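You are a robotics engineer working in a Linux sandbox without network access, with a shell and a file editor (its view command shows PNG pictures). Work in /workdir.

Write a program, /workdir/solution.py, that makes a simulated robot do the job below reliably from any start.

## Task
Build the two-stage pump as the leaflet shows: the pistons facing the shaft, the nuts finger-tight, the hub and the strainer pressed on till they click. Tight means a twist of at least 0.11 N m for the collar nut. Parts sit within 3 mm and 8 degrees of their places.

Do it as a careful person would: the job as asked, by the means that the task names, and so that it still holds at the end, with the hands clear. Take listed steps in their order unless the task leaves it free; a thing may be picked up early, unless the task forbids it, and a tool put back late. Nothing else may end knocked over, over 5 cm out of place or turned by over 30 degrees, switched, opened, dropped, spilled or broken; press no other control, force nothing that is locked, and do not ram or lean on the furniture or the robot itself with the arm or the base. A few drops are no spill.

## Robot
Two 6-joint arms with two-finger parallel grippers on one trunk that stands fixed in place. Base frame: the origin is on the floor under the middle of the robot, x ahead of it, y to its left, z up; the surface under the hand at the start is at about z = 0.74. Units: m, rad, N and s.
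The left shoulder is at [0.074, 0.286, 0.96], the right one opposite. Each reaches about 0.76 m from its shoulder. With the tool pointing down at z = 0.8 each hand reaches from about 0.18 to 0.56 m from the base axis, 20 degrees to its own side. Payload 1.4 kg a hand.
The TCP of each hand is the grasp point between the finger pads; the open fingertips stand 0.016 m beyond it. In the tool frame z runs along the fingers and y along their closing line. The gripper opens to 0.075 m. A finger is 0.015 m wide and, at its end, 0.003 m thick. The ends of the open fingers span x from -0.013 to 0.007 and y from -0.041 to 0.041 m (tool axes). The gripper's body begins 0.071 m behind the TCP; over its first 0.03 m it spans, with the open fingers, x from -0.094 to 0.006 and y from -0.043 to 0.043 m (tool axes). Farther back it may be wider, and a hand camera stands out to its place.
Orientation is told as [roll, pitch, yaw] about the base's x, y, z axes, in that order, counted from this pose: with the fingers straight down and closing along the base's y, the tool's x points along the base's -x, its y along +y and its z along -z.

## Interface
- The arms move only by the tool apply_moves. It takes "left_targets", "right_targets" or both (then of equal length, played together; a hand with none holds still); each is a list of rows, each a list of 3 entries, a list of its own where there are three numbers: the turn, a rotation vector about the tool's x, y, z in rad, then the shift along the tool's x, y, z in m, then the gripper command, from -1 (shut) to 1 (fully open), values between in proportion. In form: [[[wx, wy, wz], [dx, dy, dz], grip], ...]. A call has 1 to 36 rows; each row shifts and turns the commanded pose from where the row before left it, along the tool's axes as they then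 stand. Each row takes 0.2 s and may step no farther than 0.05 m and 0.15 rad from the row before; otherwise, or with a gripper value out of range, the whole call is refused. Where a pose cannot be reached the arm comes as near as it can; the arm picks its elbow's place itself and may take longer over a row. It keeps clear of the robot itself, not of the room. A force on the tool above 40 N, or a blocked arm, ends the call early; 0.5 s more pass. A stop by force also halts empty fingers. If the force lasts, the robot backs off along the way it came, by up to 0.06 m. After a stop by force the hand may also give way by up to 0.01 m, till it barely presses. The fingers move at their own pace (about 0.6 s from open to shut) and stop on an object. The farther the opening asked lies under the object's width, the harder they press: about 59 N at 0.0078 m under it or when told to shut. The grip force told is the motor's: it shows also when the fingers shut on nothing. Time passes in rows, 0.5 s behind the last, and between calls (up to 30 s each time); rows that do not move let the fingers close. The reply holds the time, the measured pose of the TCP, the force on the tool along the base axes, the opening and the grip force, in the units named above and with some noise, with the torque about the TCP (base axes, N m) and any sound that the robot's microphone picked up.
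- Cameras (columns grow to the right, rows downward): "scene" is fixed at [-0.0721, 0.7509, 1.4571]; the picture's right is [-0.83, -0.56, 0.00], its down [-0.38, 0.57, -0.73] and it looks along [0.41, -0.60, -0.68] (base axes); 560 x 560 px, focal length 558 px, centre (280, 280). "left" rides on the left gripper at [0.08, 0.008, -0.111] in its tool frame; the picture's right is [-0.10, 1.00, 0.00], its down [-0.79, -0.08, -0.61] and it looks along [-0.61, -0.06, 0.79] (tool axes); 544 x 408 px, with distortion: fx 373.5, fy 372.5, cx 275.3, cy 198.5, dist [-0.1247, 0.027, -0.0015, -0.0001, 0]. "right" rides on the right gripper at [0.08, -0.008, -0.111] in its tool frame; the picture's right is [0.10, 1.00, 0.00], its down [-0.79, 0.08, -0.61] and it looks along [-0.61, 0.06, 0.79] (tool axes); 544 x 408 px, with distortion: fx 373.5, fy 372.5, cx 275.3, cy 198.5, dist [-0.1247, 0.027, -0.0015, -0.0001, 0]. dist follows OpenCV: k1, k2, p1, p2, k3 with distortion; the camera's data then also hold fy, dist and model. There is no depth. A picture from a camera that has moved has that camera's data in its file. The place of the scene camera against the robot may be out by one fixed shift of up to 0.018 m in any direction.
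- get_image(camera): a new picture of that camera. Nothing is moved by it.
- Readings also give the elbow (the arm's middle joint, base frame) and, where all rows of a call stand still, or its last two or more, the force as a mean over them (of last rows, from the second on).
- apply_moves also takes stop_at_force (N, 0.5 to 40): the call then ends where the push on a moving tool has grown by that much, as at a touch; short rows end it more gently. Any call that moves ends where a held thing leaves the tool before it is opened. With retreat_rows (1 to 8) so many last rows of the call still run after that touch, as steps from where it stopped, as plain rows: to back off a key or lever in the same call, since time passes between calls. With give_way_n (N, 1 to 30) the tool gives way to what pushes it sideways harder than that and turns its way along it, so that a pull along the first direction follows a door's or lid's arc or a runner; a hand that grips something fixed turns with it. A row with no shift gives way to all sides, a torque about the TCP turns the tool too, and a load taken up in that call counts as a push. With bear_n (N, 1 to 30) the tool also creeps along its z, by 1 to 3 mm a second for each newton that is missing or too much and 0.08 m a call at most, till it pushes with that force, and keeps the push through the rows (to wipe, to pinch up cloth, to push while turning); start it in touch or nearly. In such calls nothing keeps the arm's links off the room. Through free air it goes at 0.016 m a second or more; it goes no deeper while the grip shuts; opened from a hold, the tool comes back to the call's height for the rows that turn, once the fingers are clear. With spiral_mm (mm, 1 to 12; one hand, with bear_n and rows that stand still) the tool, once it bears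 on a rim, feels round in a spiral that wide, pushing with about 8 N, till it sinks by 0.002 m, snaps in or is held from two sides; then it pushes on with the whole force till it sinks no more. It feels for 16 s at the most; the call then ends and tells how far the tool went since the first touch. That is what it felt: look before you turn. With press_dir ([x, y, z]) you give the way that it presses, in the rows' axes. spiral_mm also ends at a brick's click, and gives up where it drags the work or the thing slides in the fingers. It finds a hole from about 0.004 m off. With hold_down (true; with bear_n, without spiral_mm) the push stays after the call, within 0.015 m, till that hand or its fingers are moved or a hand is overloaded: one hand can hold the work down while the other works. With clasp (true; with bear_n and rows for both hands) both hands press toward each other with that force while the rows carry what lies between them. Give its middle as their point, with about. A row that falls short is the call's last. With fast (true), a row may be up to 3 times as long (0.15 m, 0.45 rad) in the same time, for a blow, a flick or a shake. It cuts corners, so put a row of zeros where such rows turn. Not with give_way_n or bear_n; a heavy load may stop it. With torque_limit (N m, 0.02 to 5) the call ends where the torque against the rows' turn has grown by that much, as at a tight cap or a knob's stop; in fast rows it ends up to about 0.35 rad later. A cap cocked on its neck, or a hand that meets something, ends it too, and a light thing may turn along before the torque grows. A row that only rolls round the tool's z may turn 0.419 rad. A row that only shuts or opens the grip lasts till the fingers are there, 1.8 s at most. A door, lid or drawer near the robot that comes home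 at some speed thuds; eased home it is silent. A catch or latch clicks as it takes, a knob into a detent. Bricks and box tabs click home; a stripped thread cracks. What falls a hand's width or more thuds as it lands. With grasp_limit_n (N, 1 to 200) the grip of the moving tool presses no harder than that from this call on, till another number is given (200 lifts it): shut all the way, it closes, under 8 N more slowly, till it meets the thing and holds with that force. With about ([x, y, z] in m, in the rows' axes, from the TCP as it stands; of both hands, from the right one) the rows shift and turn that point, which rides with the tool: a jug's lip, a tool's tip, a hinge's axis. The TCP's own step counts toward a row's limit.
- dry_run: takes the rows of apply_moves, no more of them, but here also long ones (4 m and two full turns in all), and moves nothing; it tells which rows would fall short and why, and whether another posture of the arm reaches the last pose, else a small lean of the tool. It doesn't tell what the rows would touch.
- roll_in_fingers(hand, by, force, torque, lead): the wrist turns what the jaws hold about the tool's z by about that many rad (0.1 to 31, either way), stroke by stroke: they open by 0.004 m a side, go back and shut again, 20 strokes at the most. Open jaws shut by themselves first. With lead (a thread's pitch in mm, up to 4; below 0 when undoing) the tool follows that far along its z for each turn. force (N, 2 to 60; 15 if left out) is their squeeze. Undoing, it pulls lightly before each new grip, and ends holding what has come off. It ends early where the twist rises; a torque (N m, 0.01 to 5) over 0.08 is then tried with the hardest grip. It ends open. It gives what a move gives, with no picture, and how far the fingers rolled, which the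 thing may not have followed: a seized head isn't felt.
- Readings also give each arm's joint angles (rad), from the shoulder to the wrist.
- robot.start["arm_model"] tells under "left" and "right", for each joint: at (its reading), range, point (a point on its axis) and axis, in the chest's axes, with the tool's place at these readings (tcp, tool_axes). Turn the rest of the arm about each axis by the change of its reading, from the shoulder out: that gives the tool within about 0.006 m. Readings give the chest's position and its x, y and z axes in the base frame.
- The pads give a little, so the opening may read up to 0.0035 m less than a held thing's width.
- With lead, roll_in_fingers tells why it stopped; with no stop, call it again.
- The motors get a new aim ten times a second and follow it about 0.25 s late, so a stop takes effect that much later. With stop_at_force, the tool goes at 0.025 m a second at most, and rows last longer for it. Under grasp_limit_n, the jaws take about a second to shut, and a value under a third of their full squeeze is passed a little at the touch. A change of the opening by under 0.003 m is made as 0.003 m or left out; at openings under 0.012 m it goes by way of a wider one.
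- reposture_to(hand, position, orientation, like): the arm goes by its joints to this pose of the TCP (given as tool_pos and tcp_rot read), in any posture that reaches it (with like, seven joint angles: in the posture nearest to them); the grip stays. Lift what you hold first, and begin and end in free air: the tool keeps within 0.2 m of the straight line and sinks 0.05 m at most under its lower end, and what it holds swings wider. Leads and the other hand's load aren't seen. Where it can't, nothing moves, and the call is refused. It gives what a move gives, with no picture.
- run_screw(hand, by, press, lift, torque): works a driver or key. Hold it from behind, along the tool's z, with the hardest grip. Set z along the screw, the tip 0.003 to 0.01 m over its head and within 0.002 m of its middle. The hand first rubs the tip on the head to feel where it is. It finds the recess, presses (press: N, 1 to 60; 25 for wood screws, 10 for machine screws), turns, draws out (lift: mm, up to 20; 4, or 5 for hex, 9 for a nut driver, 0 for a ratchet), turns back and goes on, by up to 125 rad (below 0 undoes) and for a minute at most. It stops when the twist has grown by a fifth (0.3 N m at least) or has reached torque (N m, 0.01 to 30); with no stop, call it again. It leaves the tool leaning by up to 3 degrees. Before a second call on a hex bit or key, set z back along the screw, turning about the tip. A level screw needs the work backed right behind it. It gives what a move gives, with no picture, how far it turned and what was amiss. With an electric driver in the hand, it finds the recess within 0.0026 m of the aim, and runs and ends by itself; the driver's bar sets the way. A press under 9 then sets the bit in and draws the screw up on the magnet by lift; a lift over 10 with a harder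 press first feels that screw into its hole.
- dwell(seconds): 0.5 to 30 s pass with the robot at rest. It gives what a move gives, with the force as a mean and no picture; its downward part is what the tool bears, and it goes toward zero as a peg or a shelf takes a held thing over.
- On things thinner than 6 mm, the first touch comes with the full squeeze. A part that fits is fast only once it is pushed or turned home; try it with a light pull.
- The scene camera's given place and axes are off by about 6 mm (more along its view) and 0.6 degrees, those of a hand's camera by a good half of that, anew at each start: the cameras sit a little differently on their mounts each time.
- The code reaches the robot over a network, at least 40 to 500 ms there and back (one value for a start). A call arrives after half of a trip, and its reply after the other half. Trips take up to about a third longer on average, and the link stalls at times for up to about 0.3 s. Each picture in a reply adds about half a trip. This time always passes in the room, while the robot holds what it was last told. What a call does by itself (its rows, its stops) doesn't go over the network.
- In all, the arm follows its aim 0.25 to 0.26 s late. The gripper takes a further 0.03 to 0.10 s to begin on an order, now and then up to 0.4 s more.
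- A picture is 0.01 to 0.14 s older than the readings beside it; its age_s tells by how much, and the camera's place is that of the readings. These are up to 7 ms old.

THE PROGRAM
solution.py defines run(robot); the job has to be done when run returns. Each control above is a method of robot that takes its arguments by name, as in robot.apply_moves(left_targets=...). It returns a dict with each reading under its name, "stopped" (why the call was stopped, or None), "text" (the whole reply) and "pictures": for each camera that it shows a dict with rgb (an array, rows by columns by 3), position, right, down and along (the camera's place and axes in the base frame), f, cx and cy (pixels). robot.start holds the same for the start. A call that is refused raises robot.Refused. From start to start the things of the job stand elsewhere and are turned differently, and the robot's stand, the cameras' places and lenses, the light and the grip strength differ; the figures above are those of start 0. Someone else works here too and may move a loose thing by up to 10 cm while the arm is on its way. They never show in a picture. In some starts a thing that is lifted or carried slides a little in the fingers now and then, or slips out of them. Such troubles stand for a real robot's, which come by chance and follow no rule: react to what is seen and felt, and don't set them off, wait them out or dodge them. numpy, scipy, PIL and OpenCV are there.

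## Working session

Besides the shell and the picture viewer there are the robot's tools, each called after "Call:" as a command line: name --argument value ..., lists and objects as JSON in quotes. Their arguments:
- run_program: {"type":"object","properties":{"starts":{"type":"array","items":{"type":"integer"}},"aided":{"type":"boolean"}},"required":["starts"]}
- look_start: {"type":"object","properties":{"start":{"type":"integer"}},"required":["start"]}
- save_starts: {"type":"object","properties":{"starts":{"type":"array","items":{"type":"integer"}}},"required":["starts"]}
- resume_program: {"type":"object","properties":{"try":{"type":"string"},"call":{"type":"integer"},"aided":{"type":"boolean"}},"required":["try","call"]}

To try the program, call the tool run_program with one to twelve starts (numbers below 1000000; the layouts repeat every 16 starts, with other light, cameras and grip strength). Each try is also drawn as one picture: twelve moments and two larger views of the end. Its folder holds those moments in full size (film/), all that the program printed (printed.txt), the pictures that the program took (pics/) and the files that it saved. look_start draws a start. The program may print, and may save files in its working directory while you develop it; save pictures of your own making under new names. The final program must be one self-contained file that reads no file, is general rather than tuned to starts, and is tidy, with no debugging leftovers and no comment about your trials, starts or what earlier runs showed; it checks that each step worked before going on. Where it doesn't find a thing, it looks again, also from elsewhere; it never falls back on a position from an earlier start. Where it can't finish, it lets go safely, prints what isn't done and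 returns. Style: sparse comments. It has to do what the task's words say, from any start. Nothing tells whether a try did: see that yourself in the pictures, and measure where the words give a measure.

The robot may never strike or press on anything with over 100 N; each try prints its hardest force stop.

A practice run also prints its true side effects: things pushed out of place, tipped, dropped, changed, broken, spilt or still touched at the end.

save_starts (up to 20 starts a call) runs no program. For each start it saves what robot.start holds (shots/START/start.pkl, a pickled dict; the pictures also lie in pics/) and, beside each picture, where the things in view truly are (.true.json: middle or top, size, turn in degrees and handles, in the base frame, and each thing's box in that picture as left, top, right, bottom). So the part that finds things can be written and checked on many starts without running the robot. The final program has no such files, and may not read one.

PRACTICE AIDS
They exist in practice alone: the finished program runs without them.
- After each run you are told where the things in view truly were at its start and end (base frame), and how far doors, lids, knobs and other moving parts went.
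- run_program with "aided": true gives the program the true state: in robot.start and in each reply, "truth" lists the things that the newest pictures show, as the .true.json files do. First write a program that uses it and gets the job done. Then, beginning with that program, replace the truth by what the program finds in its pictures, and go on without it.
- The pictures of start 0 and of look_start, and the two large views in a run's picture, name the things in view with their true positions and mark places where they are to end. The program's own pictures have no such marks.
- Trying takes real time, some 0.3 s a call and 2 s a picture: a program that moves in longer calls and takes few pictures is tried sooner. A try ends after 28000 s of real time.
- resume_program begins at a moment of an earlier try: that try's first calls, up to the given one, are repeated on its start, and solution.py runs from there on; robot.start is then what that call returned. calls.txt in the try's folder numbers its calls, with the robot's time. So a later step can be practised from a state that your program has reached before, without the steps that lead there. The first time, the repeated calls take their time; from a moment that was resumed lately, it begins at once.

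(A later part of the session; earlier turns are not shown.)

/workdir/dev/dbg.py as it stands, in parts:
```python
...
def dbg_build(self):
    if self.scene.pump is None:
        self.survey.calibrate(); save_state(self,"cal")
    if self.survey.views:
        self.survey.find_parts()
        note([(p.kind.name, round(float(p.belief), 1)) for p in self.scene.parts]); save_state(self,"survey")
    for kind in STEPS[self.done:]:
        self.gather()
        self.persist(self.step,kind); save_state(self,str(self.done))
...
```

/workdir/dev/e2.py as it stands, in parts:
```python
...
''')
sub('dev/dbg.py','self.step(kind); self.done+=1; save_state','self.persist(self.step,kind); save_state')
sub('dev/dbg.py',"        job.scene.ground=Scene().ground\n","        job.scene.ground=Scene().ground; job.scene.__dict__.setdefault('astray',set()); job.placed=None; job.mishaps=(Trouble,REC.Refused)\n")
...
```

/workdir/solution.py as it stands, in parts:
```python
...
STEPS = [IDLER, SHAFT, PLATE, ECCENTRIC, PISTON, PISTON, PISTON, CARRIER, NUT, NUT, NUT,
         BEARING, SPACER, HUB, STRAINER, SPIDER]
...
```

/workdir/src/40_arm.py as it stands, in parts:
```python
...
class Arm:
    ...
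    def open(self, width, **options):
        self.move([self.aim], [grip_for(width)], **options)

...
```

```bash
cd /workdir && python - <<'P'
s=open('mk').read()
s=s.replace("final=a==['final']","stop=99\nif '-s' in a:\n    i=a.index('-s'); stop=int(a[i+1]); del a[i:i+2]\nfinal=a==['final']")
s=s.replace("s+'RESUME=%r\\n'%res","s+'RESUME=%r\\nSTOP=%r\\n'%(res,stop)")
open('mk','w').write(s)
s=open('dev/dbg.py').read()
s=s.replace("    for kind in STEPS[self.done:]:","    for kind in STEPS[self.done:STOP]:")
open('dev/dbg.py','w').write(s)
P
./mk dbg -r 027_start24:3 -s 4; tail -3 solution.py; cat src/40_arm.py
```

```text
027_start24 [' 174 STATE 3 real 318 s sim 323\n']
2765 lines
Job.build=dbg_build
RESUME='/workdir/runs/027_start24/state_3.pkl'
STOP=4
# ---------------------------------------------------------------- an arm with its gripper and camera

SPAN = 0.075
MARGIN, HEADROOM = 10, 8 * MM
TIP = 0.0155
STIFFNESS, RIGIDITY = 2000.0, 10000.0
MOUNTS = {"left": [0.0806, 0.0077, -0.1108, -0.4957, -0.5469, 1.6021],
          "right": [0.0806, -0.0077, -0.1108, -0.5330, -0.4832, 1.4163]}
FINGERS = {side: Shape(finger(side)) for side in (1, -1)}
FINGER_SKINS = {side: np.vstack([shape.skin(5), shape.points[shape.points[:, 2] > 0]]) + Z * MM
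                for side, shape in FINGERS.items()}
BODY_SKIN = Shape([Prism(box(-94, 7, -46, 46), -101, -69), Prism(box(-78, 7, -30, 30), -70, -55),
                   Prism(circle(33, (-43, 0)), -220, -100), Prism(box(58, 104, -26, 26), -140, -95),
                   Prism(box(-20, 70, -20, 20), -150, -112)], step=8, cell=2).skin(8)


def hand_cloud(opening):
    return np.vstack([BODY_SKIN] + [skin + Y * side * opening / 2 for side, skin in FINGER_SKINS.items()])


def grip_for(width):
    return min(2 * width / SPAN - 1, 1)


def between(start, goal, step=0.03, angle=0.12):
    """Poses along the straight way to the goal."""
    gap = gaps(goal[None], start[None])[0]
    count = int(max(norm(gap[:3]) / step, norm(gap[3:]) / angle)) + 1
    return [turned(shifted(start, gap[:3] * k / count), gap[3:] * k / count) for k in range(1, count + 1)]


class Arm:
    def __init__(self, robot, side):
        self.robot, self.side, self.chain = robot, side, Chain(robot.start, side)
        self.heard, self.failures = "", []
        self._take(robot.start)
        self.command, self.grip, self.offset = self.reading, 1.0, np.eye(4)
        self.told_mount = self.mount = twist(np.array(MOUNTS[side]))
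        self.load, self.hold, self.width, self.passing, self.squeeze = None, None, 0.0, 0.0, 200

    def _take(self, reply):
        side = self.side
        self.reply, self.reading = reply, read_pose(reply, side)
        self.joints = np.array(reply[side + "_joint angles"])[JOINTS]
        self.opening, self.force = reply[side + "_opening"], np.array(reply[side + "_wrist_force"])
        self.heard += str(reply.get("heard", ""))

    @property
    def pose(self):
        return self.offset @ self.chain.true(self.reading, self.joints)

    @property
    def aim(self):
        return self.offset @ self.chain.true(self.command, self.joints)

    def cloud(self):
        """Points on the hand and on what it holds, in the tool frame."""
        held = [carry(self.hold, self.load.kind.cloud)] if self.load else []
        return np.vstack([hand_cloud(self.opening)] + held)

    def move(self, aims, grips=None, joints=None, **options):
        """Plays a row for each aim (a true pose); tells whether all of them ran without a stop."""
        aims = inv(self.offset) @ np.array(aims)
        if joints is None:
            joints, room = self.chain.solve(aims, self.joints)
            if room.min() < -0.12:
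                joints, room = self.chain.solve(aims)
            if room.min() < -0.12:
                self.fall_short(aims[-1])
        commands = np.linalg.inv(self.chain.warp(joints)) @ aims @ inv(self.chain.tool)
        rows, last, pace = [], self.command, 3 if options.get("fast") else 1
        for command, grip in zip(commands, grips or [self.grip] * len(commands)):
            for pose in between(last, command, 0.048 * pace, 0.145 * pace):
                step = untwist(inv(last) @ pose)
                rows.append((pose, [step[3:].round(6).tolist(), step[:3].round(6).tolist(), float(grip)]))
                last = pose
        for first in range(0, len(rows), 36):
            poses, targets = zip(*rows[first:first + 36])
            self._take(self.robot.apply_moves(**{self.side + "_targets": list(targets)}, **options))
            self._follow([self.command, *poses], options)
            self.grip = targets[-1][2]
            dbg_lead(self)  #dbg
            if "out of reach" in self.reply["text"]:
                self.command = self.reading
                self.fall_short(aims[-1])
            if self.reply["stopped"]:
                return False
        return True

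    def fall_short(self, goal):
        self.failures.append(goal)
        raise Trouble(f"the {self.side} arm can't reach there")

    def _follow(self, path, options):
        """Reckons where a call has left the commanded pose."""
        self.command = path[-1]
        if self.reply["stopped"]:
            path = np.array([pose for start, end in zip(path, path[1:]) for pose in [start, *between(start, end, MM, 0.01)]])
            self.command = path[norm(gaps(path, self.reading[None]) * [1, 1, 1, 0.1, 0.1, 0.1]).argmin()]
        gap = self.reading[:3, 3] - self.command[:3, 3]
        if "press_dir" in options:
            way = self.command[:3, :3] @ options["press_dir"]
            lead = way * max(self.force[2] - 2, 0) / STIFFNESS
            self.command = shifted(self.command, lead + (gap if "spiral_mm" in options else way * (gap @ way)))
        elif self.reply["stopped"] and norm(gap) > 5 * MM:
            self.command = self.reading

    def shift(self, vector, step=0.02, **options):
        return self.move(between(self.aim, shifted(self.aim, vector), step), **options)

    def rise(self, height):
        """Goes straight up, as far as the arm reaches."""
        aims = np.array(between(self.aim, shifted(self.aim, Z * height), 0.01))
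        able = np.cumprod(self.chain.solve(inv(self.offset) @ aims, self.joints)[1] > -0.09).astype(bool)
        if able.any():
            self.move(aims[able][::-2][::-1])

    def gap(self, goal):
        return gaps(goal[None], self.pose[None])[0]

    def nudge(self, goal, gain=1.0, **options):
        """Moves the command by what the readings say is still missing to the goal."""
        gap = self.gap(goal) * gain
        if self.force[2] > 7 and "stop_at_force" not in options:
            gap[2] = max(gap[2], 0)
        return self.move(between(self.aim, turned(shifted(self.aim, gap[:3]), gap[3:]), 0.008, 0.08), **options)

    def settle(self, goal, within=0.6 * MM, tries=5):
        """Works against the joints' friction till the readings put the tool at the goal."""
        for attempt in range(tries):
            gap = self.gap(goal)
            if norm(gap[:3] * [1, 1, 0.4]) < within and norm(gap[3:]) < 15 * within:
                break
            self.nudge(goal, 0.9 if attempt < 2 else 0.6)

    def sink(self, goal, within=0.7 * MM):
        """Goes down to the goal, ready to stop at a touch; tells how far above it the tool has stayed."""
        stops = 0
        for attempt in range(5):
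            gap = self.gap(goal)
            if stops > 1 or norm(gap[:3] * [1, 1, 0.7]) < within:
                break
            stops += not self.nudge(goal, 1.0 if attempt < 2 else 0.7, stop_at_force=7)
        return -self.gap(goal)[2]

    def press(self, force, depth=0.0, way=None, **options):
        """Lets the tool creep straight down, for about that depth or along that way, to bear with that force."""
        aims = [self.aim] * min(int(max(depth, 0) / 0.003) + 4, 36)
        if way is not None:
            aims = between(self.aim, shifted(self.aim, way), 0.006)
        return self.move(aims, bear_n=force, press_dir=(self.aim[:3, :3].T @ -Z).round(5).tolist(), **options)

    def relax(self):
        self.move([shifted(self.pose, Z * max(self.force[2], 0) / RIGIDITY)])

    def open(self, width, **options):
        self.move([self.aim], [grip_for(width)], **options)

    def shut(self, force=200):
        self.open(0, **({} if force == self.squeeze else {"grasp_limit_n": force}))
        self.squeeze = force

    def take(self, part, hold, grasp):
        self.load, self.hold = part, hold
        self.width, self.passing = min(self.opening, grasp.width), min(grasp.opening, self.opening + 8 * MM)

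    @property
    def holding(self):
        return self.opening > max(self.width - 6 * MM, self.width / 2)

    @property
    def clicked(self):
        return "snap" in self.heard or "click" in self.heard

    def check_load(self):
        if self.load and not self.holding:
            raise Trouble(f"the {self.load.kind.name} has slipped out")

    def adjust(self, view, fit, keep=True):
        """Takes a fit of fixed things, made about the tool, as a correction of where the tool is."""
        seen = inv(fit.move) @ view.tool
        if keep:
            self.chain.learn(view.joints, view.reading, seen, fit.info)
        modelled = self.chain.true(view.reading, view.joints)
        gap = np.linalg.solve(fit.info + np.diag(sizes(1.2, 0.2) ** -2), fit.info @ gaps(seen[None], modelled[None])[0])
        self.offset = turned(shifted(modelled, gap[:3]), gap[3:]) @ inv(modelled)
        self.place(view)

    def look(self):
        view = View(self.robot.get_image(camera=self.side)["pictures"][self.side])
        view.arm, view.joints, view.opening = self, self.joints, self.opening
        view.reading = view.told @ inv(self.told_mount)
        self.place(view)
        return view

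    def place(self, view):
        """Gives a view the camera pose that the present calibration implies, and masks the fingers in it."""
        view.pose = self.mount
        mask = np.zeros(view.rgb.shape[:2], np.uint8)
        for side, shape in FINGERS.items():
            for wedge in shape.pieces:
                pixels = view.pixels(wedge.corners() * MM + Y * side * view.opening / 2)
                cv2.fillConvexPoly(mask, cv2.convexHull(np.round(pixels).astype(np.int32)), 1)
        view.blocked = cv2.dilate(mask, np.ones((5, 5), np.uint8)) > 0
        view.tool = self.offset @ self.chain.true(view.reading, view.joints)
        view.pose = view.tool @ self.mount

    def find_mount(self, views):
        """Finds how the camera really sits from the edges of the fingers."""
        sights = []
        for view in views:
            view.pose = self.told_mount
            view.blocked = np.zeros_like(view.blocked)
            sights += [(view, shape, frame(Y * side * view.opening / 2), ()) for side, shape in FINGERS.items()]
        starts = [np.r_[0, 0, depth, 0, 0, 0] for depth in (0, 0.006, -0.006)]
        fit = best_fit(sights, self.told_mount, sizes((2, 2, 5), 0.2), (22, 12, 8, 5, 3, 2), starts)
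        self.mount = inv(fit.move) @ self.told_mount
        for view in views:
            self.place(view)
        return fit.quality

    def route(self, goal, relief, cloud):
        """Poses and joint angles of a way to the goal: straight up, over everything, straight down.
        Also tells how many of them lead up."""
        chain, start = self.chain, self.chain.true(self.command, self.joints)
        (last,), (room,) = chain.solve(goal)
        (first,), (cramped,) = chain.solve(start, self.joints)
        ways = [(tuck, *berth) for berth in ((16, 0.022), (13, 0.015), (MARGIN, HEADROOM)) for tuck in (0, 0.3, 0.6, 1)]
        for tuck, margin, headroom in ways if room > -0.05 else ():
            shares = np.linspace(0, 1, int(np.abs(last - first).max() / 0.09 + 14 * tuck) + 3)[:, None]
            joints = first + (last - first) * shares
            joints[:, 1:5] += tuck * np.sin(math.pi * shares) * ([0.25, 1.45, 1.2, 1.57] - joints[:, 1:5])
            readings = chain.nominal(joints)[0]
            poses = chain.warp(joints) @ readings @ chain.tool
            poses[0], poses[-1] = start, goal
            beside, above, _ = trunk_gaps(readings)
            rise = np.maximum(relief.rise(poses, cloud, margin), np.where(beside < 0.012, -above, -1).max(1))
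            heights = poses[:, 2, 3].copy()
            lowest = np.r_[heights[0], np.full(len(heights) - 2, heights[[0, -1]].min()), heights[-1]]
            heights = np.maximum(maximum_filter1d(heights + rise + headroom, 3), lowest if self.load else heights)
            for k in range(len(heights)):
                heights = np.maximum(heights, heights[k] - 0.025 * np.abs(np.arange(len(heights)) - k))
            poses[:, 2, 3] = heights
            up, down = between(start, poses[0], 0.02), between(poses[-1], goal, 0.02)
            poses = np.array(up + list(poses) + [poses[-1]] + down)
            joints = np.vstack([[first] * len(up), joints, [last] * (len(down) + 1)])
            joints, room = chain.solve(poses, joints)
            if room.min() > max(min(cramped - 0.01, -0.07), -0.3):
                return poses, joints, len(up) + 1
        self.fall_short(goal)

    def travel(self, goal, relief, opening=None):
        """Goes to the goal; the fingers take a new opening once they are clear of everything."""
        self.offset, cloud, grip = np.eye(4), self.cloud(), self.grip
        if opening is not None:
            cloud, grip = np.vstack([cloud, hand_cloud(min(opening, SPAN))]), grip_for(opening)
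        poses, joints, rising = self.route(goal, relief, cloud)
        grips = [self.grip] * rising + [grip] * (len(poses) - rising)
        if self.move(poses, grips, joints) and norm(self.gap(goal)[:3]) > 0.012:
            self.move([self.aim] * 3)
        if self.reply["stopped"] or norm(self.gap(goal)[:3]) > 0.025:
            self.command = self.reading
            self.check_load()
            raise Trouble(f"the {self.side} arm didn't arrive")
        self.command = self.command @ twist(untwist(inv(self.command) @ self.reading) * 0.3)
```

Call:
resume_program --try "027_start24" --call 174

```text
start 24: the program ran to its end; ended at 400 s after 52 calls; force stops 0; side effects: none; picture: runs/028_start24/film.png
truly, at the start (base frame, m): drive shaft middle [0.299, 0.342, 0.79], turned 82.0 degrees; idler gear middle [0.335, 0.005, 0.761], turned 126.0 degrees; port plate middle [0.371, 0.496, 0.749], turned 53.0 degrees; eccentric bearing middle [0.668, 0.086, 0.747], turned -82.0 degrees; piston element middle [0.319, 0.107, 0.753], turned 131.0 degrees; piston element middle [0.416, -0.014, 0.753], turned -86.0 degrees; piston element middle [0.295, -0.174, 0.753], turned 133.0 degrees; bearing carrier middle [0.668, 0.552, 0.749], turned 107.0 degrees; shaft bearing middle [0.572, -0.113, 0.745], turned 106.0 degrees; bronze spacer middle [0.572, -0.271, 0.745], turned 43.0 degrees; drive spider middle [0.594, -0.033, 0.745], turned 179.0 degrees; collar nut middle [0.445, -0.253, 0.748], turned 79.0 degrees; collar nut middle [0.528, 0.0, 0.748], turned -89.0 degrees; collar nut middle [0.599, 0.076, 0.748], turned -170.0 degrees; coupling hub middle [0.437, -0.165, 0.752], turned -76.0 degrees; suction strainer middle [0.44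, 0.084, 0.776], turned 109.0 degrees
truly, at the end (base frame, m): drive shaft middle [0.5, 0.15, 0.811], turned 73.0 degrees; idler gear middle [0.5, 0.12, 0.781], turned 126.0 degrees; port plate middle [0.5, 0.15, 0.793], turned -90.0 degrees; eccentric bearing middle [0.501, 0.151, 0.809], turned -55.0 degrees; piston element middle [0.319, 0.107, 0.753], turned 131.0 degrees; piston element middle [0.416, -0.014, 0.753], turned -86.0 degrees; piston element middle [0.295, -0.174, 0.753], turned 133.0 degrees; bearing carrier middle [0.668, 0.552, 0.749], turned 107.0 degrees; shaft bearing middle [0.572, -0.113, 0.745], turned 106.0 degrees; bronze spacer middle [0.572, -0.271, 0.745], turned 43.0 degrees; drive spider middle [0.594, -0.033, 0.745], turned 179.0 degrees; collar nut middle [0.445, -0.253, 0.748], turned 79.0 degrees; collar nut middle [0.528, 0.0, 0.748], turned -89.0 degrees; collar nut middle [0.347, -0.11, 0.748], turned 116.0 degrees; coupling hub middle [0.437, -0.165, 0.752], turned -76.0 degrees; suction strainer middle [0.44, 0.084, 0.776], turned 109.0 degrees
The pump is built.
```

```bash
cd /workdir && cat runs/028_start24/log.txt | cut -c1-220; ./mk dbg -r 027_start24:7 -s 8
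```

```text
 174 eccentric bearing left 7.28 False tool [22.4 -26.0] [0.681 0.099 0.747] 0
 176   seen eccentric bearing drive spider [-1.9 -1.0 -0.0 -0.0 0.0 0.0]
 178   part 0.53 0.494 230 [0.169 0.029 -0.304 -0.000 -0.000 -0.000]
 181   dragged [-34.2 127.5 0.0] [-21.4 119.6 1.3] [2.5 -1.5 -6.4] [2.4 -2.2 4.8] 
 183 eccentric bearing left 2.79 True tool [27.8 0.0] [0.658 0.218 0.747] 40
 185   seen eccentric bearing [11.9 -5.5 -0.0 0.0 -0.0 0.0]
 185 eccentric bearing left 3.25 True tool [31.2 0.0] [0.669 0.213 0.747] 40
 187   seen eccentric bearing [-1.123 0.569 0.000 0.000 0.000 -0.000]
 189   part 0.543 0.394 276 [-1.7 1.5 2.1 -0.0 -0.0 -0.0]
 197   closed 39 40 0 [-0.2 -0.0 -0.6 -1.2 3.8 -2.4] [3.4 0.4 1.0]
 199   held 0.64 228 [1.0 0.1 0.0 0.2 5.5 -0.0] wide 0.651 [2.0 0.1 -0.4 -0.2 2.2 0.0]
 201   pump 0.595 527 [-0.0 -0.9 0.6 2.2 0.5 -5.2] [0.3 0.2 0.3 2.0 2.7 2.9]
 201   held 0.708 228 [0.4 -0.0 -0.2 -0.1 -3.1 0.0] wide 0.722 [1.6 -0.2 -0.7 -0.0 -9.0 -0.0]
 201   throw [-1.2 0.0 -15.4 -25.9 -26.8 -29.2 -24.1 -20.4 -15.4 -11.5]
 201   fitted drive shaft 0.62 137 [0.0 -0.1 -0.0 -0.4 0.4 5.9] [0.3 0.2 21.1 12.1 6.2 1902.8]
 201   align [1.2 -0.4 6.4 4.0 -9.9 10.3]
 209   pump 0.539 604 [0.1 1.2 0.1 -3.0 -4.3 7.4] [0.2 0.1 0.1 1.6 3.0 2.7]
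 209   held 0.575 172 [0.4 -0.1 -0.2 0.0 -3.0 0.0] wide 0.602 [1.5 -0.2 -0.6 0.2 -9.7 -0.0]
 209   throw [-0.0 -8.0 -19.3 -20.4 -23.0 -17.9 -14.1 -12.3 -6.2 0.0]
 209   fitted drive shaft 0.432 126 [-0.0 -0.1 0.2 10.4 0.6 -0.5] [0.3 0.2 21.3 17.4 16.0 1274.0]
 209   align [0.7 1.5 0.6 0.2 10.9 3.3]
 214   pump 0.538 602 [0.3 0.9 -0.2 -0.5 -1.1 2.8] [0.2 0.1 0.1 1.6 3.0 2.7]
 214   held 0.593 170 [0.229 -0.153 -0.095 -0.111 -0.645 -0.000] wide 0.595 [0.7 -0.2 -0.3 -0.0 -4.1 -0.0]
 214   throw [0.0 -1.4 -11.1 -19.4 -17.3 -23.0 -17.9 -13.5 -13.0 -7.1]
 214   fitted drive shaft 0.46 125 [0.0 -0.0 0.1 3.6 1.7 -0.4] [0.4 0.2 21.4 19.4 19.7 1273.6]
 214   align [0.6 0.4 -0.4 -0.5 4.7 -1.5]
 219   press -1.02 [0.8 0.7 1.7 -4.4 0.9 -0.1] [-4.0 2.6 6.9] 
 220   home -1.17 [-5.2 1.1 10.4] 
 225   pump 0.57 533 [0.0 -0.7 0.1 3.8 0.4 -6.2] [0.3 0.2 0.2 1.8 2.7 2.9]
 225   fitted eccentric bearing 0.404 224 [-0.0 0.0 -0.1 6.6 9.2 0.0] [1.9 1.5 63.9 15.2 34.6 645.3]
 225 STATE 4 real 211 s sim 395
027_start24 [' 390 STATE 7 real 725 s sim 624\n']
2765 lines
```

Call:
resume_program --try "027_start24" --call 390

```text
start 24: the program ran to its end; ended at 691 s after 40 calls; force stops 0; side effects: none; picture: runs/029_start24/film.png
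truly, at the start (base frame, m): drive shaft middle [0.299, 0.342, 0.79], turned 82.0 degrees; idler gear middle [0.335, 0.005, 0.761], turned 126.0 degrees; port plate middle [0.371, 0.496, 0.749], turned 53.0 degrees; eccentric bearing middle [0.668, 0.086, 0.747], turned -82.0 degrees; piston element middle [0.319, 0.107, 0.753], turned 131.0 degrees; piston element middle [0.416, -0.014, 0.753], turned -86.0 degrees; piston element middle [0.295, -0.174, 0.753], turned 133.0 degrees; bearing carrier middle [0.668, 0.552, 0.749], turned 107.0 degrees; shaft bearing middle [0.572, -0.113, 0.745], turned 106.0 degrees; bronze spacer middle [0.572, -0.271, 0.745], turned 43.0 degrees; drive spider middle [0.594, -0.033, 0.745], turned 179.0 degrees; collar nut middle [0.445, -0.253, 0.748], turned 79.0 degrees; collar nut middle [0.528, 0.0, 0.748], turned -89.0 degrees; collar nut middle [0.599, 0.076, 0.748], turned -170.0 degrees; coupling hub middle [0.437, -0.165, 0.752], turned -76.0 degrees; suction strainer middle [0.44, 0.084, 0.776], turned 109.0 degrees
truly, at the end (base frame, m): drive shaft middle [0.5, 0.15, 0.811], turned 73.0 degrees; port plate middle [0.5, 0.15, 0.793], turned -90.0 degrees; eccentric bearing middle [0.501, 0.151, 0.809], turned -30.0 degrees; piston element middle [0.464, 0.129, 0.805], turned -150.0 degrees; piston element middle [0.5, 0.192, 0.805], turned 90.0 degrees; bearing carrier middle [0.49, 0.144, 0.828], turned 31.0 degrees; shaft bearing middle [0.572, -0.113, 0.745], turned 106.0 degrees; bronze spacer middle [0.572, -0.271, 0.745], turned 43.0 degrees; drive spider middle [0.594, -0.033, 0.745], turned 179.0 degrees; collar nut middle [0.445, -0.253, 0.748], turned 79.0 degrees; collar nut middle [0.528, 0.0,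 0.748], turned -89.0 degrees; collar nut middle [0.347, -0.11, 0.748], turned 116.0 degrees; coupling hub middle [0.437, -0.165, 0.752], turned -76.0 degrees; suction strainer middle [0.44, 0.084, 0.776], turned 109.0 degrees; gear board middle [0.49, 0.34, 0.75], turned -90.0 degrees
The pump is built.
```

```bash
cd /workdir && cat runs/029_start24/log.txt | cut -c1-220; ./mk dbg -r 027_start28:survey -s 2
```

```text
 390 bearing carrier left 6.58 False tool [-0.0 -36.1] [0.658 0.579 0.750] 0
 392   seen bearing carrier [-4.4 -0.6 -0.0 -0.0 0.0 1.3]
 394   part 0.585 0.5 553 [-1.2 2.4 0.7 0.0 -0.0 3.0]
 400   dragged [-124.7 -72.0 0.0] [-111.5 -66.7 -0.0] [3.1 1.3 -0.2] [3.5 1.5 4.5] 
 402 bearing carrier left 0.953 True tool [19.6 -0.0] [0.541 0.514 0.750] 43
 405   seen bearing carrier [14.3 4.6 0.0 -0.0 -0.0 -134.2]
 407   part 0.572 0.483 658 [-0.2 -0.4 0.9 -0.0 -0.0 -1.9]
 412   closed 42.5 43 0 [-0.1 0.9 0.2 -4.5 8.0 -4.8] [1.8 1.1 1.6]
 414   held 0.56 567 [-0.7 0.2 0.0 -0.9 6.7 2.3] wide 0.562 [-0.8 0.2 0.0 -1.2 7.4 2.3]
 416   pump 0.472 204 [0.4 -0.1 0.6 3.2 4.2 -0.2] [0.4 0.4 0.5 4.2 3.4 3.7]
 416   held 0.531 561 [-0.0 -0.0 0.0 2.0 -0.7 -1.6] wide 0.532 [-0.0 -0.1 0.0 2.9 -0.7 -0.9]
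 416   align [0.9 0.1 10.7 -5.8 -0.8 -7.9]
 422   pump 0.58 133 [0.7 -0.3 0.4 3.2 3.3 -1.5] [0.5 0.6 0.5 6.9 4.4 3.6]
 422   held 0.563 540 [-0.093 -0.010 0.068 0.970 -0.422 1.390] wide 0.564 [-0.1 -0.0 0.1 1.5 -0.4 1.8]
 422   align [-0.2 0.3 0.5 -0.8 4.7 -0.5]
 423   press -0.384 [2.3 0.6 1.4 0.4 6.2 1.5] [-0.3 1.3 9.7] 
 424   home -0.792 [-2.5 0.9 8.6] 
 429   pump 0.527 739 [-0.1 -0.2 0.7 -2.4 0.5 11.3] [0.1 0.2 0.2 3.4 1.8 2.5]
 429   fitted bearing carrier 0.573 508 [-0.0 -0.0 0.1 1.6 -3.4 4.1] [-0.0 -0.0 78.8 1.6 -3.4 4.1]
 429 STATE 8 real 262 s sim 686
027_start28 [' 102 STATE survey real 228 s sim 247\n']
2765 lines
```

Call:
resume_program --try "027_start28" --call 102

```text
start 28: the program ran to its end; ended at 450 s after 86 calls; force stops 0; side effects: none; picture: runs/030_start28/film.png
truly, at the start (base frame, m): drive shaft middle [0.486, 0.17, 0.771], turned -178.0 degrees; idler gear middle [0.654, -0.015, 0.761], turned -80.0 degrees; port plate middle [0.348, 0.415, 0.749], turned -23.0 degrees; eccentric bearing middle [0.394, -0.054, 0.747], turned 55.0 degrees; piston element middle [0.287, -0.397, 0.753], turned 85.0 degrees; piston element middle [0.302, -0.274, 0.753], turned -80.0 degrees; piston element middle [0.512, -0.24, 0.753], turned -139.0 degrees; bearing carrier middle [0.53, 0.399, 0.749], turned -177.0 degrees; shaft bearing middle [0.579, -0.204, 0.745], turned -141.0 degrees; bronze spacer middle [0.517, -0.302, 0.745], turned -131.0 degrees; drive spider middle [0.617, -0.351, 0.745], turned 123.0 degrees; collar nut middle [0.285, -0.057, 0.748], turned 138.0 degrees; collar nut middle [0.363, -0.283, 0.748], turned 98.0 degrees; collar nut middle [0.318, -0.135, 0.748], turned 137.0 degrees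; coupling hub middle [0.458, -0.443, 0.752], turned 50.0 degrees; suction strainer middle [0.501, 0.279, 0.766], turned -10.0 degrees
truly, at the end (base frame, m): drive shaft middle [0.486, 0.17, 0.771], turned -178.0 degrees; idler gear middle [0.5, -0.03, 0.781], turned 12.0 degrees; piston element middle [0.287, -0.397, 0.753], turned 85.0 degrees; piston element middle [0.512, -0.24, 0.753], turned -139.0 degrees; bearing carrier middle [0.53, 0.399, 0.749], turned -177.0 degrees; shaft bearing middle [0.579, -0.204, 0.745], turned -141.0 degrees; bronze spacer middle [0.517, -0.302, 0.745], turned -131.0 degrees; drive spider middle [0.617, -0.351, 0.745], turned 123.0 degrees; collar nut middle [0.285, -0.057, 0.748], turned 138.0 degrees; collar nut middle [0.318, -0.135, 0.748], turned 137.0 degrees; coupling hub middle [0.458, -0.443, 0.752], turned 50.0 degrees; suction strainer middle [0.501, 0.279, 0.766], turned -10.0 degrees
Trying again: the left arm can't reach there.
Trying again: the left arm can't reach there.
Trying again: no way is found to take the drive shaft.
Trying again: no way is found to take the drive shaft.
Trying again: no way is found to take the drive shaft.
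Trying again: no way is found to take the drive shaft.
Stopped: no way is found to take the drive shaft. Not done: drive shaft, port plate, eccentric bearing, piston element, piston element, piston element, bearing carrier, collar nut, collar nut, collar nut, shaft bearing, bronze spacer, coupling hub, suction strainer, drive spider.
```

```bash
cd /workdir && cat runs/030_start28/log.txt | cut -c1-220; tail -30 runs/030_start28/mycalls.txt | cut -c1-260
```

```text
 102 idler gear right 7.85 False tool [0.0 -31.2] [0.664 -0.036 0.761] 12
 105   seen idler gear [-2.0 0.1 -0.0 -0.0 -0.0 7.5]
 107   part 0.531 0.441 234 [-0.5 -0.2 0.8 -0.0 -0.0 -2.4]
 112   closed 11.5 12 5.01 [0.4 -1.1 -1.3 5.6 -3.3 -2.1] [2.8 1.5 0.4]
 114   squeezed 10.9
 115   held 0.375 185 [-0.4 0.1 0.2 0.7 1.9 -43.6] wide 0.373 [-0.9 0.0 1.1 -10.9 -3.4 -59.3]
 117   held 0.53 189 [-0.2 -0.1 0.3 -0.7 -1.3 -10.7] wide 0.538 [-0.9 -0.2 1.5 -2.1 -9.9 -13.1]
 119   down 1.1
 122 idler gear right 0.419 True tool [13.9 -0.0] [0.399 -0.200 0.761] 12
 124   pump 0.597 206 [1.5 1.5 -0.9 3.3 -0.1 4.1] [0.9 0.9 1.4 5.9 5.5 5.3]
 124   seen idler gear eccentric bearing bronze spacer drive spider piston element [0.9 -2.1 0.0 -0.0 -0.0 -8.9]
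 126   part 0.574 0.5 253 [-0.9 -1.3 1.5 -0.0 -0.0 -2.6]
 130   closed 10.9 12 0 [1.5 -0.5 0.0 2.2 1.9 2.5] [-2.0 0.1 -0.1]
 132   held 0.529 182 [-1.0 0.0 0.1 0.6 0.1 -5.1] wide 0.539 [-2.1 -0.0 1.3 1.3 -10.0 -4.6]
 134   pump 0.562 450 [-0.1 -0.1 0.1 0.6 2.1 0.1] [0.2 0.2 0.2 3.0 1.9 2.3]
 134   held 0.444 183 [-0.3 -0.0 0.2 -0.3 1.7 1.0] wide 0.448 [-0.7 -0.1 0.6 -0.5 0.9 1.9]
 134   align [0.6 1.9 -1.2 4.8 5.0 -0.4]
 144   pump 0.569 433 [0.3 0.4 1.0 1.7 -1.0 0.1] [0.1 0.2 0.2 3.0 1.8 2.2]
 144   held 0.464 183 [-0.274 -0.011 0.279 -0.212 0.063 1.397] wide 0.468 [-1.0 -0.0 1.0 -0.4 -7.0 2.5]
 144   align [1.0 0.7 1.2 -0.3 -0.7 -1.6]
 149   pump 0.579 420 [-0.256 -0.027 -0.086 -1.347 -0.996 0.473] [0.1 0.2 0.2 3.1 1.8 2.2]
 149   held 0.483 172 [-0.3 0.0 0.3 -0.3 -0.1 2.6] wide 0.484 [-1.1 -0.0 1.0 -1.0 -6.8 3.1]
 149   align [1.5 0.9 3.3 1.7 -6.5 0.1]
 154   pump 0.558 440 [0.039 -0.042 0.180 -0.160 -0.175 -0.129] [0.1 0.2 0.2 3.1 1.8 2.2]
 154   held 0.454 182 [-0.1 -0.0 0.1 -0.2 -0.4 -2.4] wide 0.455 [-0.4 -0.1 0.4 -0.6 -4.0 -2.2]
 154   align [0.4 0.2 0.2 -0.0 -1.6 1.4]
 155   press 0.785 [0.6 -0.6 -0.0 -3.7 -0.2 1.4] [2.2 0.7 7.8] 
 156   home 0.544 [1.8 1.1 9.4] 
 161   pump 0.546 566 [-0.1 0.6 -0.0 3.1 2.1 2.3] [0.2 0.2 0.3 2.8 2.0 2.5]
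 161   fitted idler gear 0.528 195 [0.2 -0.3 0.3 10.7 6.2 2.1] [0.2 -29.7 21.3 -0.1 14.9 2096.5]
 161 STATE 1 real 165 s sim 323
 161 drive shaft left 9.4 False tool [32.0 0.1] [0.500 0.156 0.771] 15
 165   pump 0.544 433 [0.3 -0.6 0.9 -0.7 -2.4 -1.3] [0.8 0.7 0.7 3.6 2.8 4.0]
 165   seen gear board drive shaft [-1.1 -3.1 -0.9 18.3 -6.3 8.6]
 167   part 0.461 0.442 280 [0.0 0.3 0.2 2.1 -1.1 0.0]
 167 TROUBLE the left arm can't reach there
 168 drive shaft left 9.65 False tool [36.8 1.4] [0.499 0.154 0.772] 15
 170   pump 0.525 455 [0.0 -0.7 0.4 -0.1 -2.7 -1.9] [0.9 0.8 0.7 3.6 2.7 4.2]
 170   seen collar nut [-6.3 -11.1 0.0 0.0 0.0 0.0]
 170   part 0.214 0.167 341 [6.4 -1.5 -0.0 25.5 -6.1 59.0]
 170 SEARCH drive shaft [0.492 0.143 0.772]
 170 views 3 0.0112 0
 174   pump 0.618 656 [1.4 -1.0 -1.5 -1.1 -2.3 -4.2] [0.9 0.7 1.1 3.6 3.5 3.1]
 174 drive shaft left 9.18 False tool [26.9 0.9] [0.496 0.157 0.776] 15
 176   pump 0.551 365 [0.600 0.628 -0.103 0.323 0.936 -0.237] [1.0 0.9 1.0 4.3 3.7 4.6]
 176   seen gear board drive shaft [2.6 -1.5 -6.4 -33.1 -23.6 3.0]
 178   part 0.421 0.359 288 [-0.0 0.0 -0.0 1.2 8.1 -0.8]
 178 TROUBLE the left arm can't reach there
 178 drive shaft left 10.8 False tool [32.0 3.6] [0.499 0.155 0.771] 15
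 180   pump 0.529 437 [0.1 0.5 0.3 -1.1 -1.6 1.9] [0.9 0.8 0.8 3.8 3.1 4.2]
 180   seen drive shaft [7.3 4.5 -11.3 -126.3 1221.5 -96.9]
 180 drive shaft left 13.3 False tool [36.8 3.7] [0.499 0.159 0.771] 15
 182   pump 0.532 443 [-0.5 -0.3 0.4 0.7 -2.2 1.5] [0.9 0.9 0.8 3.7 2.8 4.3]
 182   seen drive shaft [9.7 -12.6 -7.0 -81.9 1293.9 -251.9]
 182 drive shaft left 13.5 False tool [36.8 -0.6] [0.499 0.148 0.776] 15
 184   pump 0.53 462 [-0.6 -1.2 0.8 0.3 -0.9 -2.0] [0.7 0.7 0.6 3.4 2.5 3.9]
 184   seen gear board drive shaft [6.1 2.4 -14.5 90.6 2428.2 -327.8]
 184 drive shaft left 10.5 False tool [32.0 -0.5] [0.500 0.152 0.770] 15
 186   pump 0.528 460 [-0.2 -1.2 -0.1 0.7 0.8 -4.1] [0.7 0.7 0.7 3.6 2.7 3.9]
 186   seen gear board drive shaft [-1.5 -8.7 -7.9 -66.0 -12.3 21.0]
 186 TROUBLE no way is found to take the drive shaft
 186 TROUBLE no way is found to take the drive shaft
 186 TROUBLE no way is found to take the drive shaft
 186 TROUBLE no way is found to take the drive shaft
      lead [-1.6 -1.1 1.1 -7.4 -0.1 -7.4]
170 get_image  rows 0 {'camera': 'left'} cpu 0.00 wall 0.61 sim 0.0 | None None None op None |  
171 apply_moves left rows 35 {} cpu 1.88 wall 3.16 sim 9.5 | [0.3705, 0.2048, 0.9094] [2.2, 0.7, 0.1] [-0.02, -0.01, 0.0] op 0.0539 |  
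      lead [-1.3 0.6 0.6 14.9 5.5 4.6]
172 get_image  rows 0 {'camera': 'left'} cpu 0.00 wall 0.83 sim 0.0 | None None None op None |  
173 apply_moves left rows 12 {} cpu 12.08 wall 4.28 sim 15.1 | [0.3677, 0.2067, 0.9056] [0.2, 0.2, 0.3] [-0.01, 0.05, 0.0] op 0.0539 |  
      lead [0.9 0.1 0.2 -0.6 -5.2 -2.5]
174 get_image  rows 0 {'camera': 'left'} cpu 0.00 wall 0.64 sim 0.0 | None None None op None |  
175 apply_moves left rows 24 {} cpu 8.83 wall 4.23 sim 14.3 | [0.4838, 0.2048, 0.8284] [-2.0, -0.2, 0.5] [0.02, -0.01, 0.01] op 0.0539 |  
      lead [-0.3 -0.3 -1.1 -3.5 -1.0 -0.8]
176 get_image  rows 0 {'camera': 'left'} cpu 0.00 wall 0.77 sim 0.0 | None None None op None |  
177 apply_moves left rows 5 {} cpu 6.13 wall 2.44 sim 7.8 | [0.4854, 0.2027, 0.796] [0.7, -1.0, 0.1] [0.02, 0.04, 0.02] op 0.0238 |  
      lead [1.3 0.3 -1.2 -9.6 0.8 -1.7]
178 get_image  rows 0 {'camera': 'left'} cpu 0.00 wall 0.61 sim 0.0 | None None None op None |  
179 apply_moves left rows 8 {} cpu 1.73 wall 1.20 sim 3.9 | [0.4871, 0.2029, 0.823] [-1.9, -0.2, 0.1] [0.02, -0.02, -0.02] op 0.0539 |  
      lead [0.1 -0.2 0.1 -4.7 9.0 -2.9]
180 get_image  rows 0 {'camera': 'left'} cpu 0.00 wall 0.61 sim 0.0 | None None None op None |  
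181 apply_moves left rows 7 {} cpu 8.09 wall 2.93 sim 10.2 | [0.4887, 0.2093, 0.8222] [-1.6, -0.2, -0.2] [0.03, 0.0, 0.0] op 0.0539 |  
      lead [-0.2 -0.1 -0.9 -3.1 2.0 -2.8]
182 get_image  rows 0 {'camera': 'left'} cpu 0.00 wall 0.93 sim 0.0 | None None None op None |  
183 apply_moves left rows 8 {} cpu 7.18 wall 2.80 sim 9.4 | [0.4866, 0.1866, 0.8202] [0.0, -0.4, -0.8] [0.01, 0.02, -0.03] op 0.0539 |  
      lead [1.0 0.4 1.2 8.0 -3.7 6.9]
184 get_image  rows 0 {'camera': 'left'} cpu 0.00 wall 0.71 sim 0.0 | None None None op None |  
185 apply_moves left rows 7 {} cpu 7.46 wall 3.10 sim 9.5 | [0.489, 0.181, 0.8215] [-0.4, 0.0, -0.6] [-0.01, -0.04, 0.01] op 0.0539 |  
      lead [-1.4 0.9 -0.6 5.8 8.8 6.0]
186 get_image  rows 0 {'camera': 'left'} cpu 0.00 wall 0.66 sim 0.0 | None None None op None |  
187 apply_moves left rows 36 {} cpu 14.88 wall 7.73 sim 22.7 | [0.2358, 0.5063, 0.9481] [2.1, 1.2, -0.5] [0.0, -0.02, 0.01] op 0.0539 |  
      lead [-1.7 -0.3 1.1 -0.4 2.6 7.3]
188 apply_moves left rows 5 {} cpu 0.00 wall 0.94 sim 1.6 | [0.204, 0.5115, 0.957] [1.8, 1.1, 0.1] [-0.01, -0.01, 0.01] op 0.0539 |  
      lead [-2.9 -0.7 0.3 -0.3 7.7 5.8]
```

View /workdir/runs/030_start28/film.png

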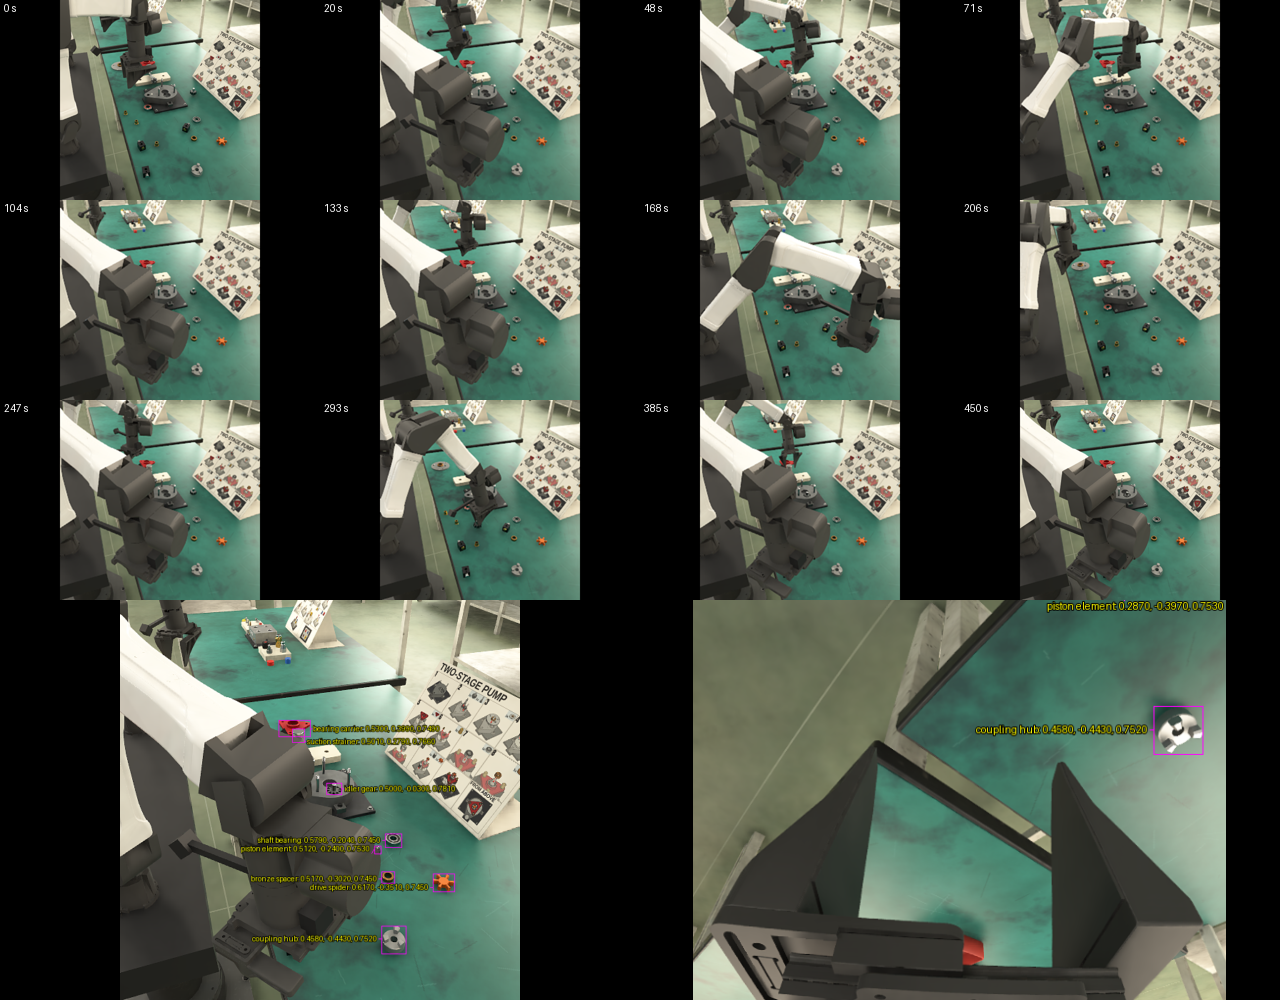

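```bash
cd /workdir && grep -n -A1 -E "^(16[2-9]) " runs/030_start28/mycalls.txt | cut -c1-260; grep -E "drive shaft|closed|TROUBLE|STATE" runs/025_start12/log.txt runs/024_start12/log.txt | cut -c1-200 | head -30; cat src/30_chain.py
```

```text
107:162 apply_moves right rows 22 {} cpu 1.52 wall 2.46 sim 6.6 | [0.2286, -0.5186, 0.9563] [1.2, -1.2, 0.8] [0.0, 0.02, -0.01] op 0.075 |  
108-      lead [-2.7 0.2 2.8 -3.9 3.3 -5.7]
109:163 apply_moves left rows 36 {} cpu 0.02 wall 2.91 sim 7.7 | [0.4875, 0.1877, 0.823] [-2.1, -0.4, 0.3] [0.03, 0.05, 0.03] op 0.0539 |  
110-      lead [0.8 -1.7 -2.3 -5.6 -8.3 -3.0]
111:164 apply_moves left rows 2 {} cpu 0.00 wall 0.35 sim 1.0 | [0.4875, 0.1876, 0.823] [-1.8, 0.0, 0.3] [-0.01, 0.04, -0.03] op 0.0539 |  
112-      lead [0.8 -1.6 -2.3 -5.6 -8.3 -3.0]
113:165 get_image  rows 0 {'camera': 'left'} cpu 0.00 wall 1.10 sim 0.0 | None None None op None |  
114:166 apply_moves left rows 4 {} cpu 1.78 wall 0.98 sim 3.2 | [0.4899, 0.1802, 0.7956] [0.1, 0.0, 0.3] [0.0, 0.02, -0.02] op 0.0238 |  
115-      lead [-1.6 1.1 -1.8 9.2 5.4 0.8]
116:167 get_image  rows 0 {'camera': 'left'} cpu 0.00 wall 0.69 sim 0.0 | None None None op None |  
117:168 apply_moves left rows 1 {} cpu 0.35 wall 0.41 sim 1.2 | [0.4897, 0.1806, 0.8006] [2.3, -0.5, -1.3] [-0.05, -0.01, -0.02] op 0.0238 |  
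118-      lead [-1.5 0.8 1.4 9.4 3.8 1.0]
119:169 apply_moves left rows 7 {} cpu 1.30 wall 1.14 sim 3.3 | [0.4887, 0.2032, 0.8223] [-0.6, -0.5, -0.1] [0.01, -0.02, -0.03] op 0.0539 |  
120-      lead [-1.6 -1.1 1.1 -7.4 -0.1 -7.4]
# ---------------------------------------------------------------- kinematics

DOWN = np.diag([-1.0, 1.0, -1.0])
JOINTS = [0, 1, 3, 4, 5, 6]
HAND_CORNERS = np.array([(x, y * side, z) for x, y, z in ((88, 0, -124), (0, 42, 0), (0, 53, -53), (-83, 54, -67))
                         for side in (1, -1)]) * MM


def read_pose(reply, side):
    return frame(reply[side + "_tool_pos"], Rotation.from_euler("xyz", reply[side + "_tcp_rot"]).as_matrix() @ DOWN)


def gaps(goals, poses):
    """Shifts and turns, in the outer axes, that take each pose to its goal."""
    turns = goals[:, :3, :3] @ poses[:, :3, :3].transpose(0, 2, 1)
    return np.c_[goals[:, :3, 3] - poses[:, :3, 3], Rotation.from_matrix(turns).as_rotvec()]


def trunk_gaps(readings):
    """How far the hand's corners stay beside and above the trunk's plate, and off the shoulders."""
    x, y, z = np.moveaxis(HAND_CORNERS @ readings[:, :3, :3].transpose(0, 2, 1) + readings[:, None, :3, 3], -1, 0)
    return np.maximum(x - 0.172, np.abs(y) - 0.451), z - 0.877, np.hypot(x - 0.06, np.abs(y) - 0.3) - 0.068


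class Chain:
    """An arm's joints, and how the true tool lies off its readings (joint offsets, sag, base and tool)."""
    PRIOR = np.r_[[0.05] * 6, [0.04] * 4, [0.015, 0.015, 0.008], [0.02] * 3, [0.003] * 3, [0.015] * 3]

    def __init__(self, start, side):
        model = start["arm_model"][side]
        chest = frame(start["chest position"], Rotation.from_matrix(np.array(start["chest axes"]).T).as_matrix())
        self.at, self.range = np.array(model["at"])[JOINTS], np.array(model["range"])[JOINTS]
        self.points = carry(chest, np.array(model["point"])[JOINTS])
        self.axes = unit(np.array(model["axis"])[JOINTS]) @ chest[:3, :3].T
        self.home = chest @ frame(model["tcp"], Rotation.from_matrix(np.array(model["tool_axes"]).T).as_matrix())
        self.screws = np.zeros((6, 4, 4))
        for screw, axis, point in zip(self.screws, self.axes, self.points):
            screw[:3, :3], screw[:3, 3] = np.cross(axis, -np.eye(3)), np.cross(point, axis)
        self.shoulder = np.r_[self.points[0, :2], self.points[1, 2]]
        self.range[2, 0] = 0.45
        self.sightings = []
        self.adopt(np.zeros(len(self.PRIOR)))

    def adopt(self, errors):
        self.errors = errors
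        self.base = frame(self.shoulder) @ twist(errors[10:16]) @ frame(-self.shoulder)
        self.tool = twist(errors[16:])

    def nominal(self, joints):
        """Tool poses, Jacobians and the joints' places for rows of joint angles."""
        pose, axes, points = np.broadcast_to(np.eye(4), (len(joints), 4, 4)), [], []
        for k, screw in enumerate(self.screws):
            axes.append(pose[:, :3, :3] @ self.axes[k])
            points.append(pose[:, :3, :3] @ self.points[k] + pose[:, :3, 3])
            angle = (joints[:, k] - self.at[k])[:, None, None]
            pose = pose @ (np.eye(4) + np.sin(angle) * screw + (1 - np.cos(angle)) * (screw @ screw))
        pose, axes, points = pose @ self.home, np.stack(axes, 1), np.stack(points, 1)
        jacobian = np.concatenate([np.cross(axes, pose[:, None, :3, 3] - points), axes], 2).transpose(0, 2, 1)
        return pose, jacobian, points

    def _bend(self, jacobian):
        return self.errors[:6] + np.pad(self.errors[6:10] * jacobian[:, 2, 1:5], ((0, 0), (1, 1)))

    def warp(self, joints):
        """The frames that turn tool readings at these joint angles into true poses."""
        pose, jacobian, _ = self.nominal(joints)
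        return self.base @ self.nominal(joints + self._bend(jacobian))[0] @ np.linalg.inv(pose)

    def true(self, reading, joints):
        return self.warp(joints[None])[0] @ reading @ self.tool

    def reading(self, pose, joints):
        return inv(self.warp(joints[None])[0]) @ pose @ inv(self.tool)

    def solve(self, poses, near=None):
        """Joint angles for true tool poses, and how far (rad) each stays from the limits; below 0 if out of reach."""
        goals = inv(self.base) @ np.array(poses).reshape(-1, 4, 4) @ inv(self.tool)
        if near is None:
            away = goals[:, :2, 3] - 0.08 * goals[:, :2, 2] + 0.043 * -goals[:, :2, 0] - self.shoulder[:2]
            heading = np.arctan2(away[:, 1], away[:, 0])
            spin = wrap(np.arctan2(-goals[:, 0, 1], goals[:, 1, 1]) - heading)
            joints = np.tile([0, 0.7, 1.3, 0.9, 1.57, 0], (len(goals), 1))
            joints[:, 0], joints[:, 5] = heading * self.axes[0, 2], spin * np.sign(self.axes[5, 2])
        else:
            joints = np.broadcast_to(near, (len(goals), 6)) + self.errors[:6]
        for _ in range(14):
            pose, jacobian, _ = self.nominal(joints)
            gap, across = gaps(goals, pose), jacobian.transpose(0, 2, 1)
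            if np.abs(gap).max(initial=0) < 1e-5:
                break
            step = np.linalg.solve(across @ jacobian + 2e-5 * np.eye(6), across @ gap[..., None])[..., 0]
            joints = joints + step / np.maximum(1, np.abs(step).max(1, keepdims=True) / 0.45)
        joints = joints - self._bend(jacobian)
        room = np.minimum(joints - self.range[:, 0], self.range[:, 1] - joints).min(1) - 0.1
        beside, above, off = trunk_gaps(self.nominal(joints)[0])
        room = np.minimum(room, 8 * np.minimum(np.maximum(beside, above), off).min(1) + 0.04)
        return joints, np.where(np.abs(gap).max(1) < 3e-4, room, -1.0)

    def learn(self, joints, reading, pose, info):
        """Adds a true tool pose seen in a picture and fits the errors anew."""
        cover = np.linalg.inv(info + np.diag([50.0] * 3 + [10.0] * 3) ** 2) + np.diag([4e-4] * 3 + [2e-3] * 3) ** 2
        self.sightings.append((joints, reading, pose, np.linalg.cholesky(np.linalg.inv(cover)).T))
        self._refit()

    def rebase(self, move):
        self.sightings = [(joints, reading, move @ pose, scale) for joints, reading, pose, scale in self.sightings]
        self.errors[10:16] = untwist(frame(-self.shoulder) @ move @ self.base @ frame(self.shoulder))
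        self._refit()

    def _refit(self):
        joints, readings, poses, scales = (np.array(column) for column in zip(*self.sightings))

        def misses(errors):
            self.adopt(errors)
            return np.einsum("ijk,ik->ij", scales, gaps(poses, self.warp(joints) @ readings @ self.tool))

        errors = self.errors
        for _ in range(3):
            miss = misses(errors)
            weight = np.repeat(1 / (1 + (miss ** 2).sum(1) / 25), 6)
            slope = np.array([(miss - misses(errors + 1e-5 * axis)).ravel() * 1e5 for axis in np.eye(len(errors))])
            normal = (slope * weight) @ slope.T + np.diag(self.PRIOR ** -2)
            errors = errors + np.linalg.solve(normal, (slope * weight) @ miss.ravel() - errors / self.PRIOR ** 2)
        self.adopt(errors)grep: runs/025_start12/log.txt: No such file or directory
grep: runs/024_start12/log.txt: No such file or directory
```

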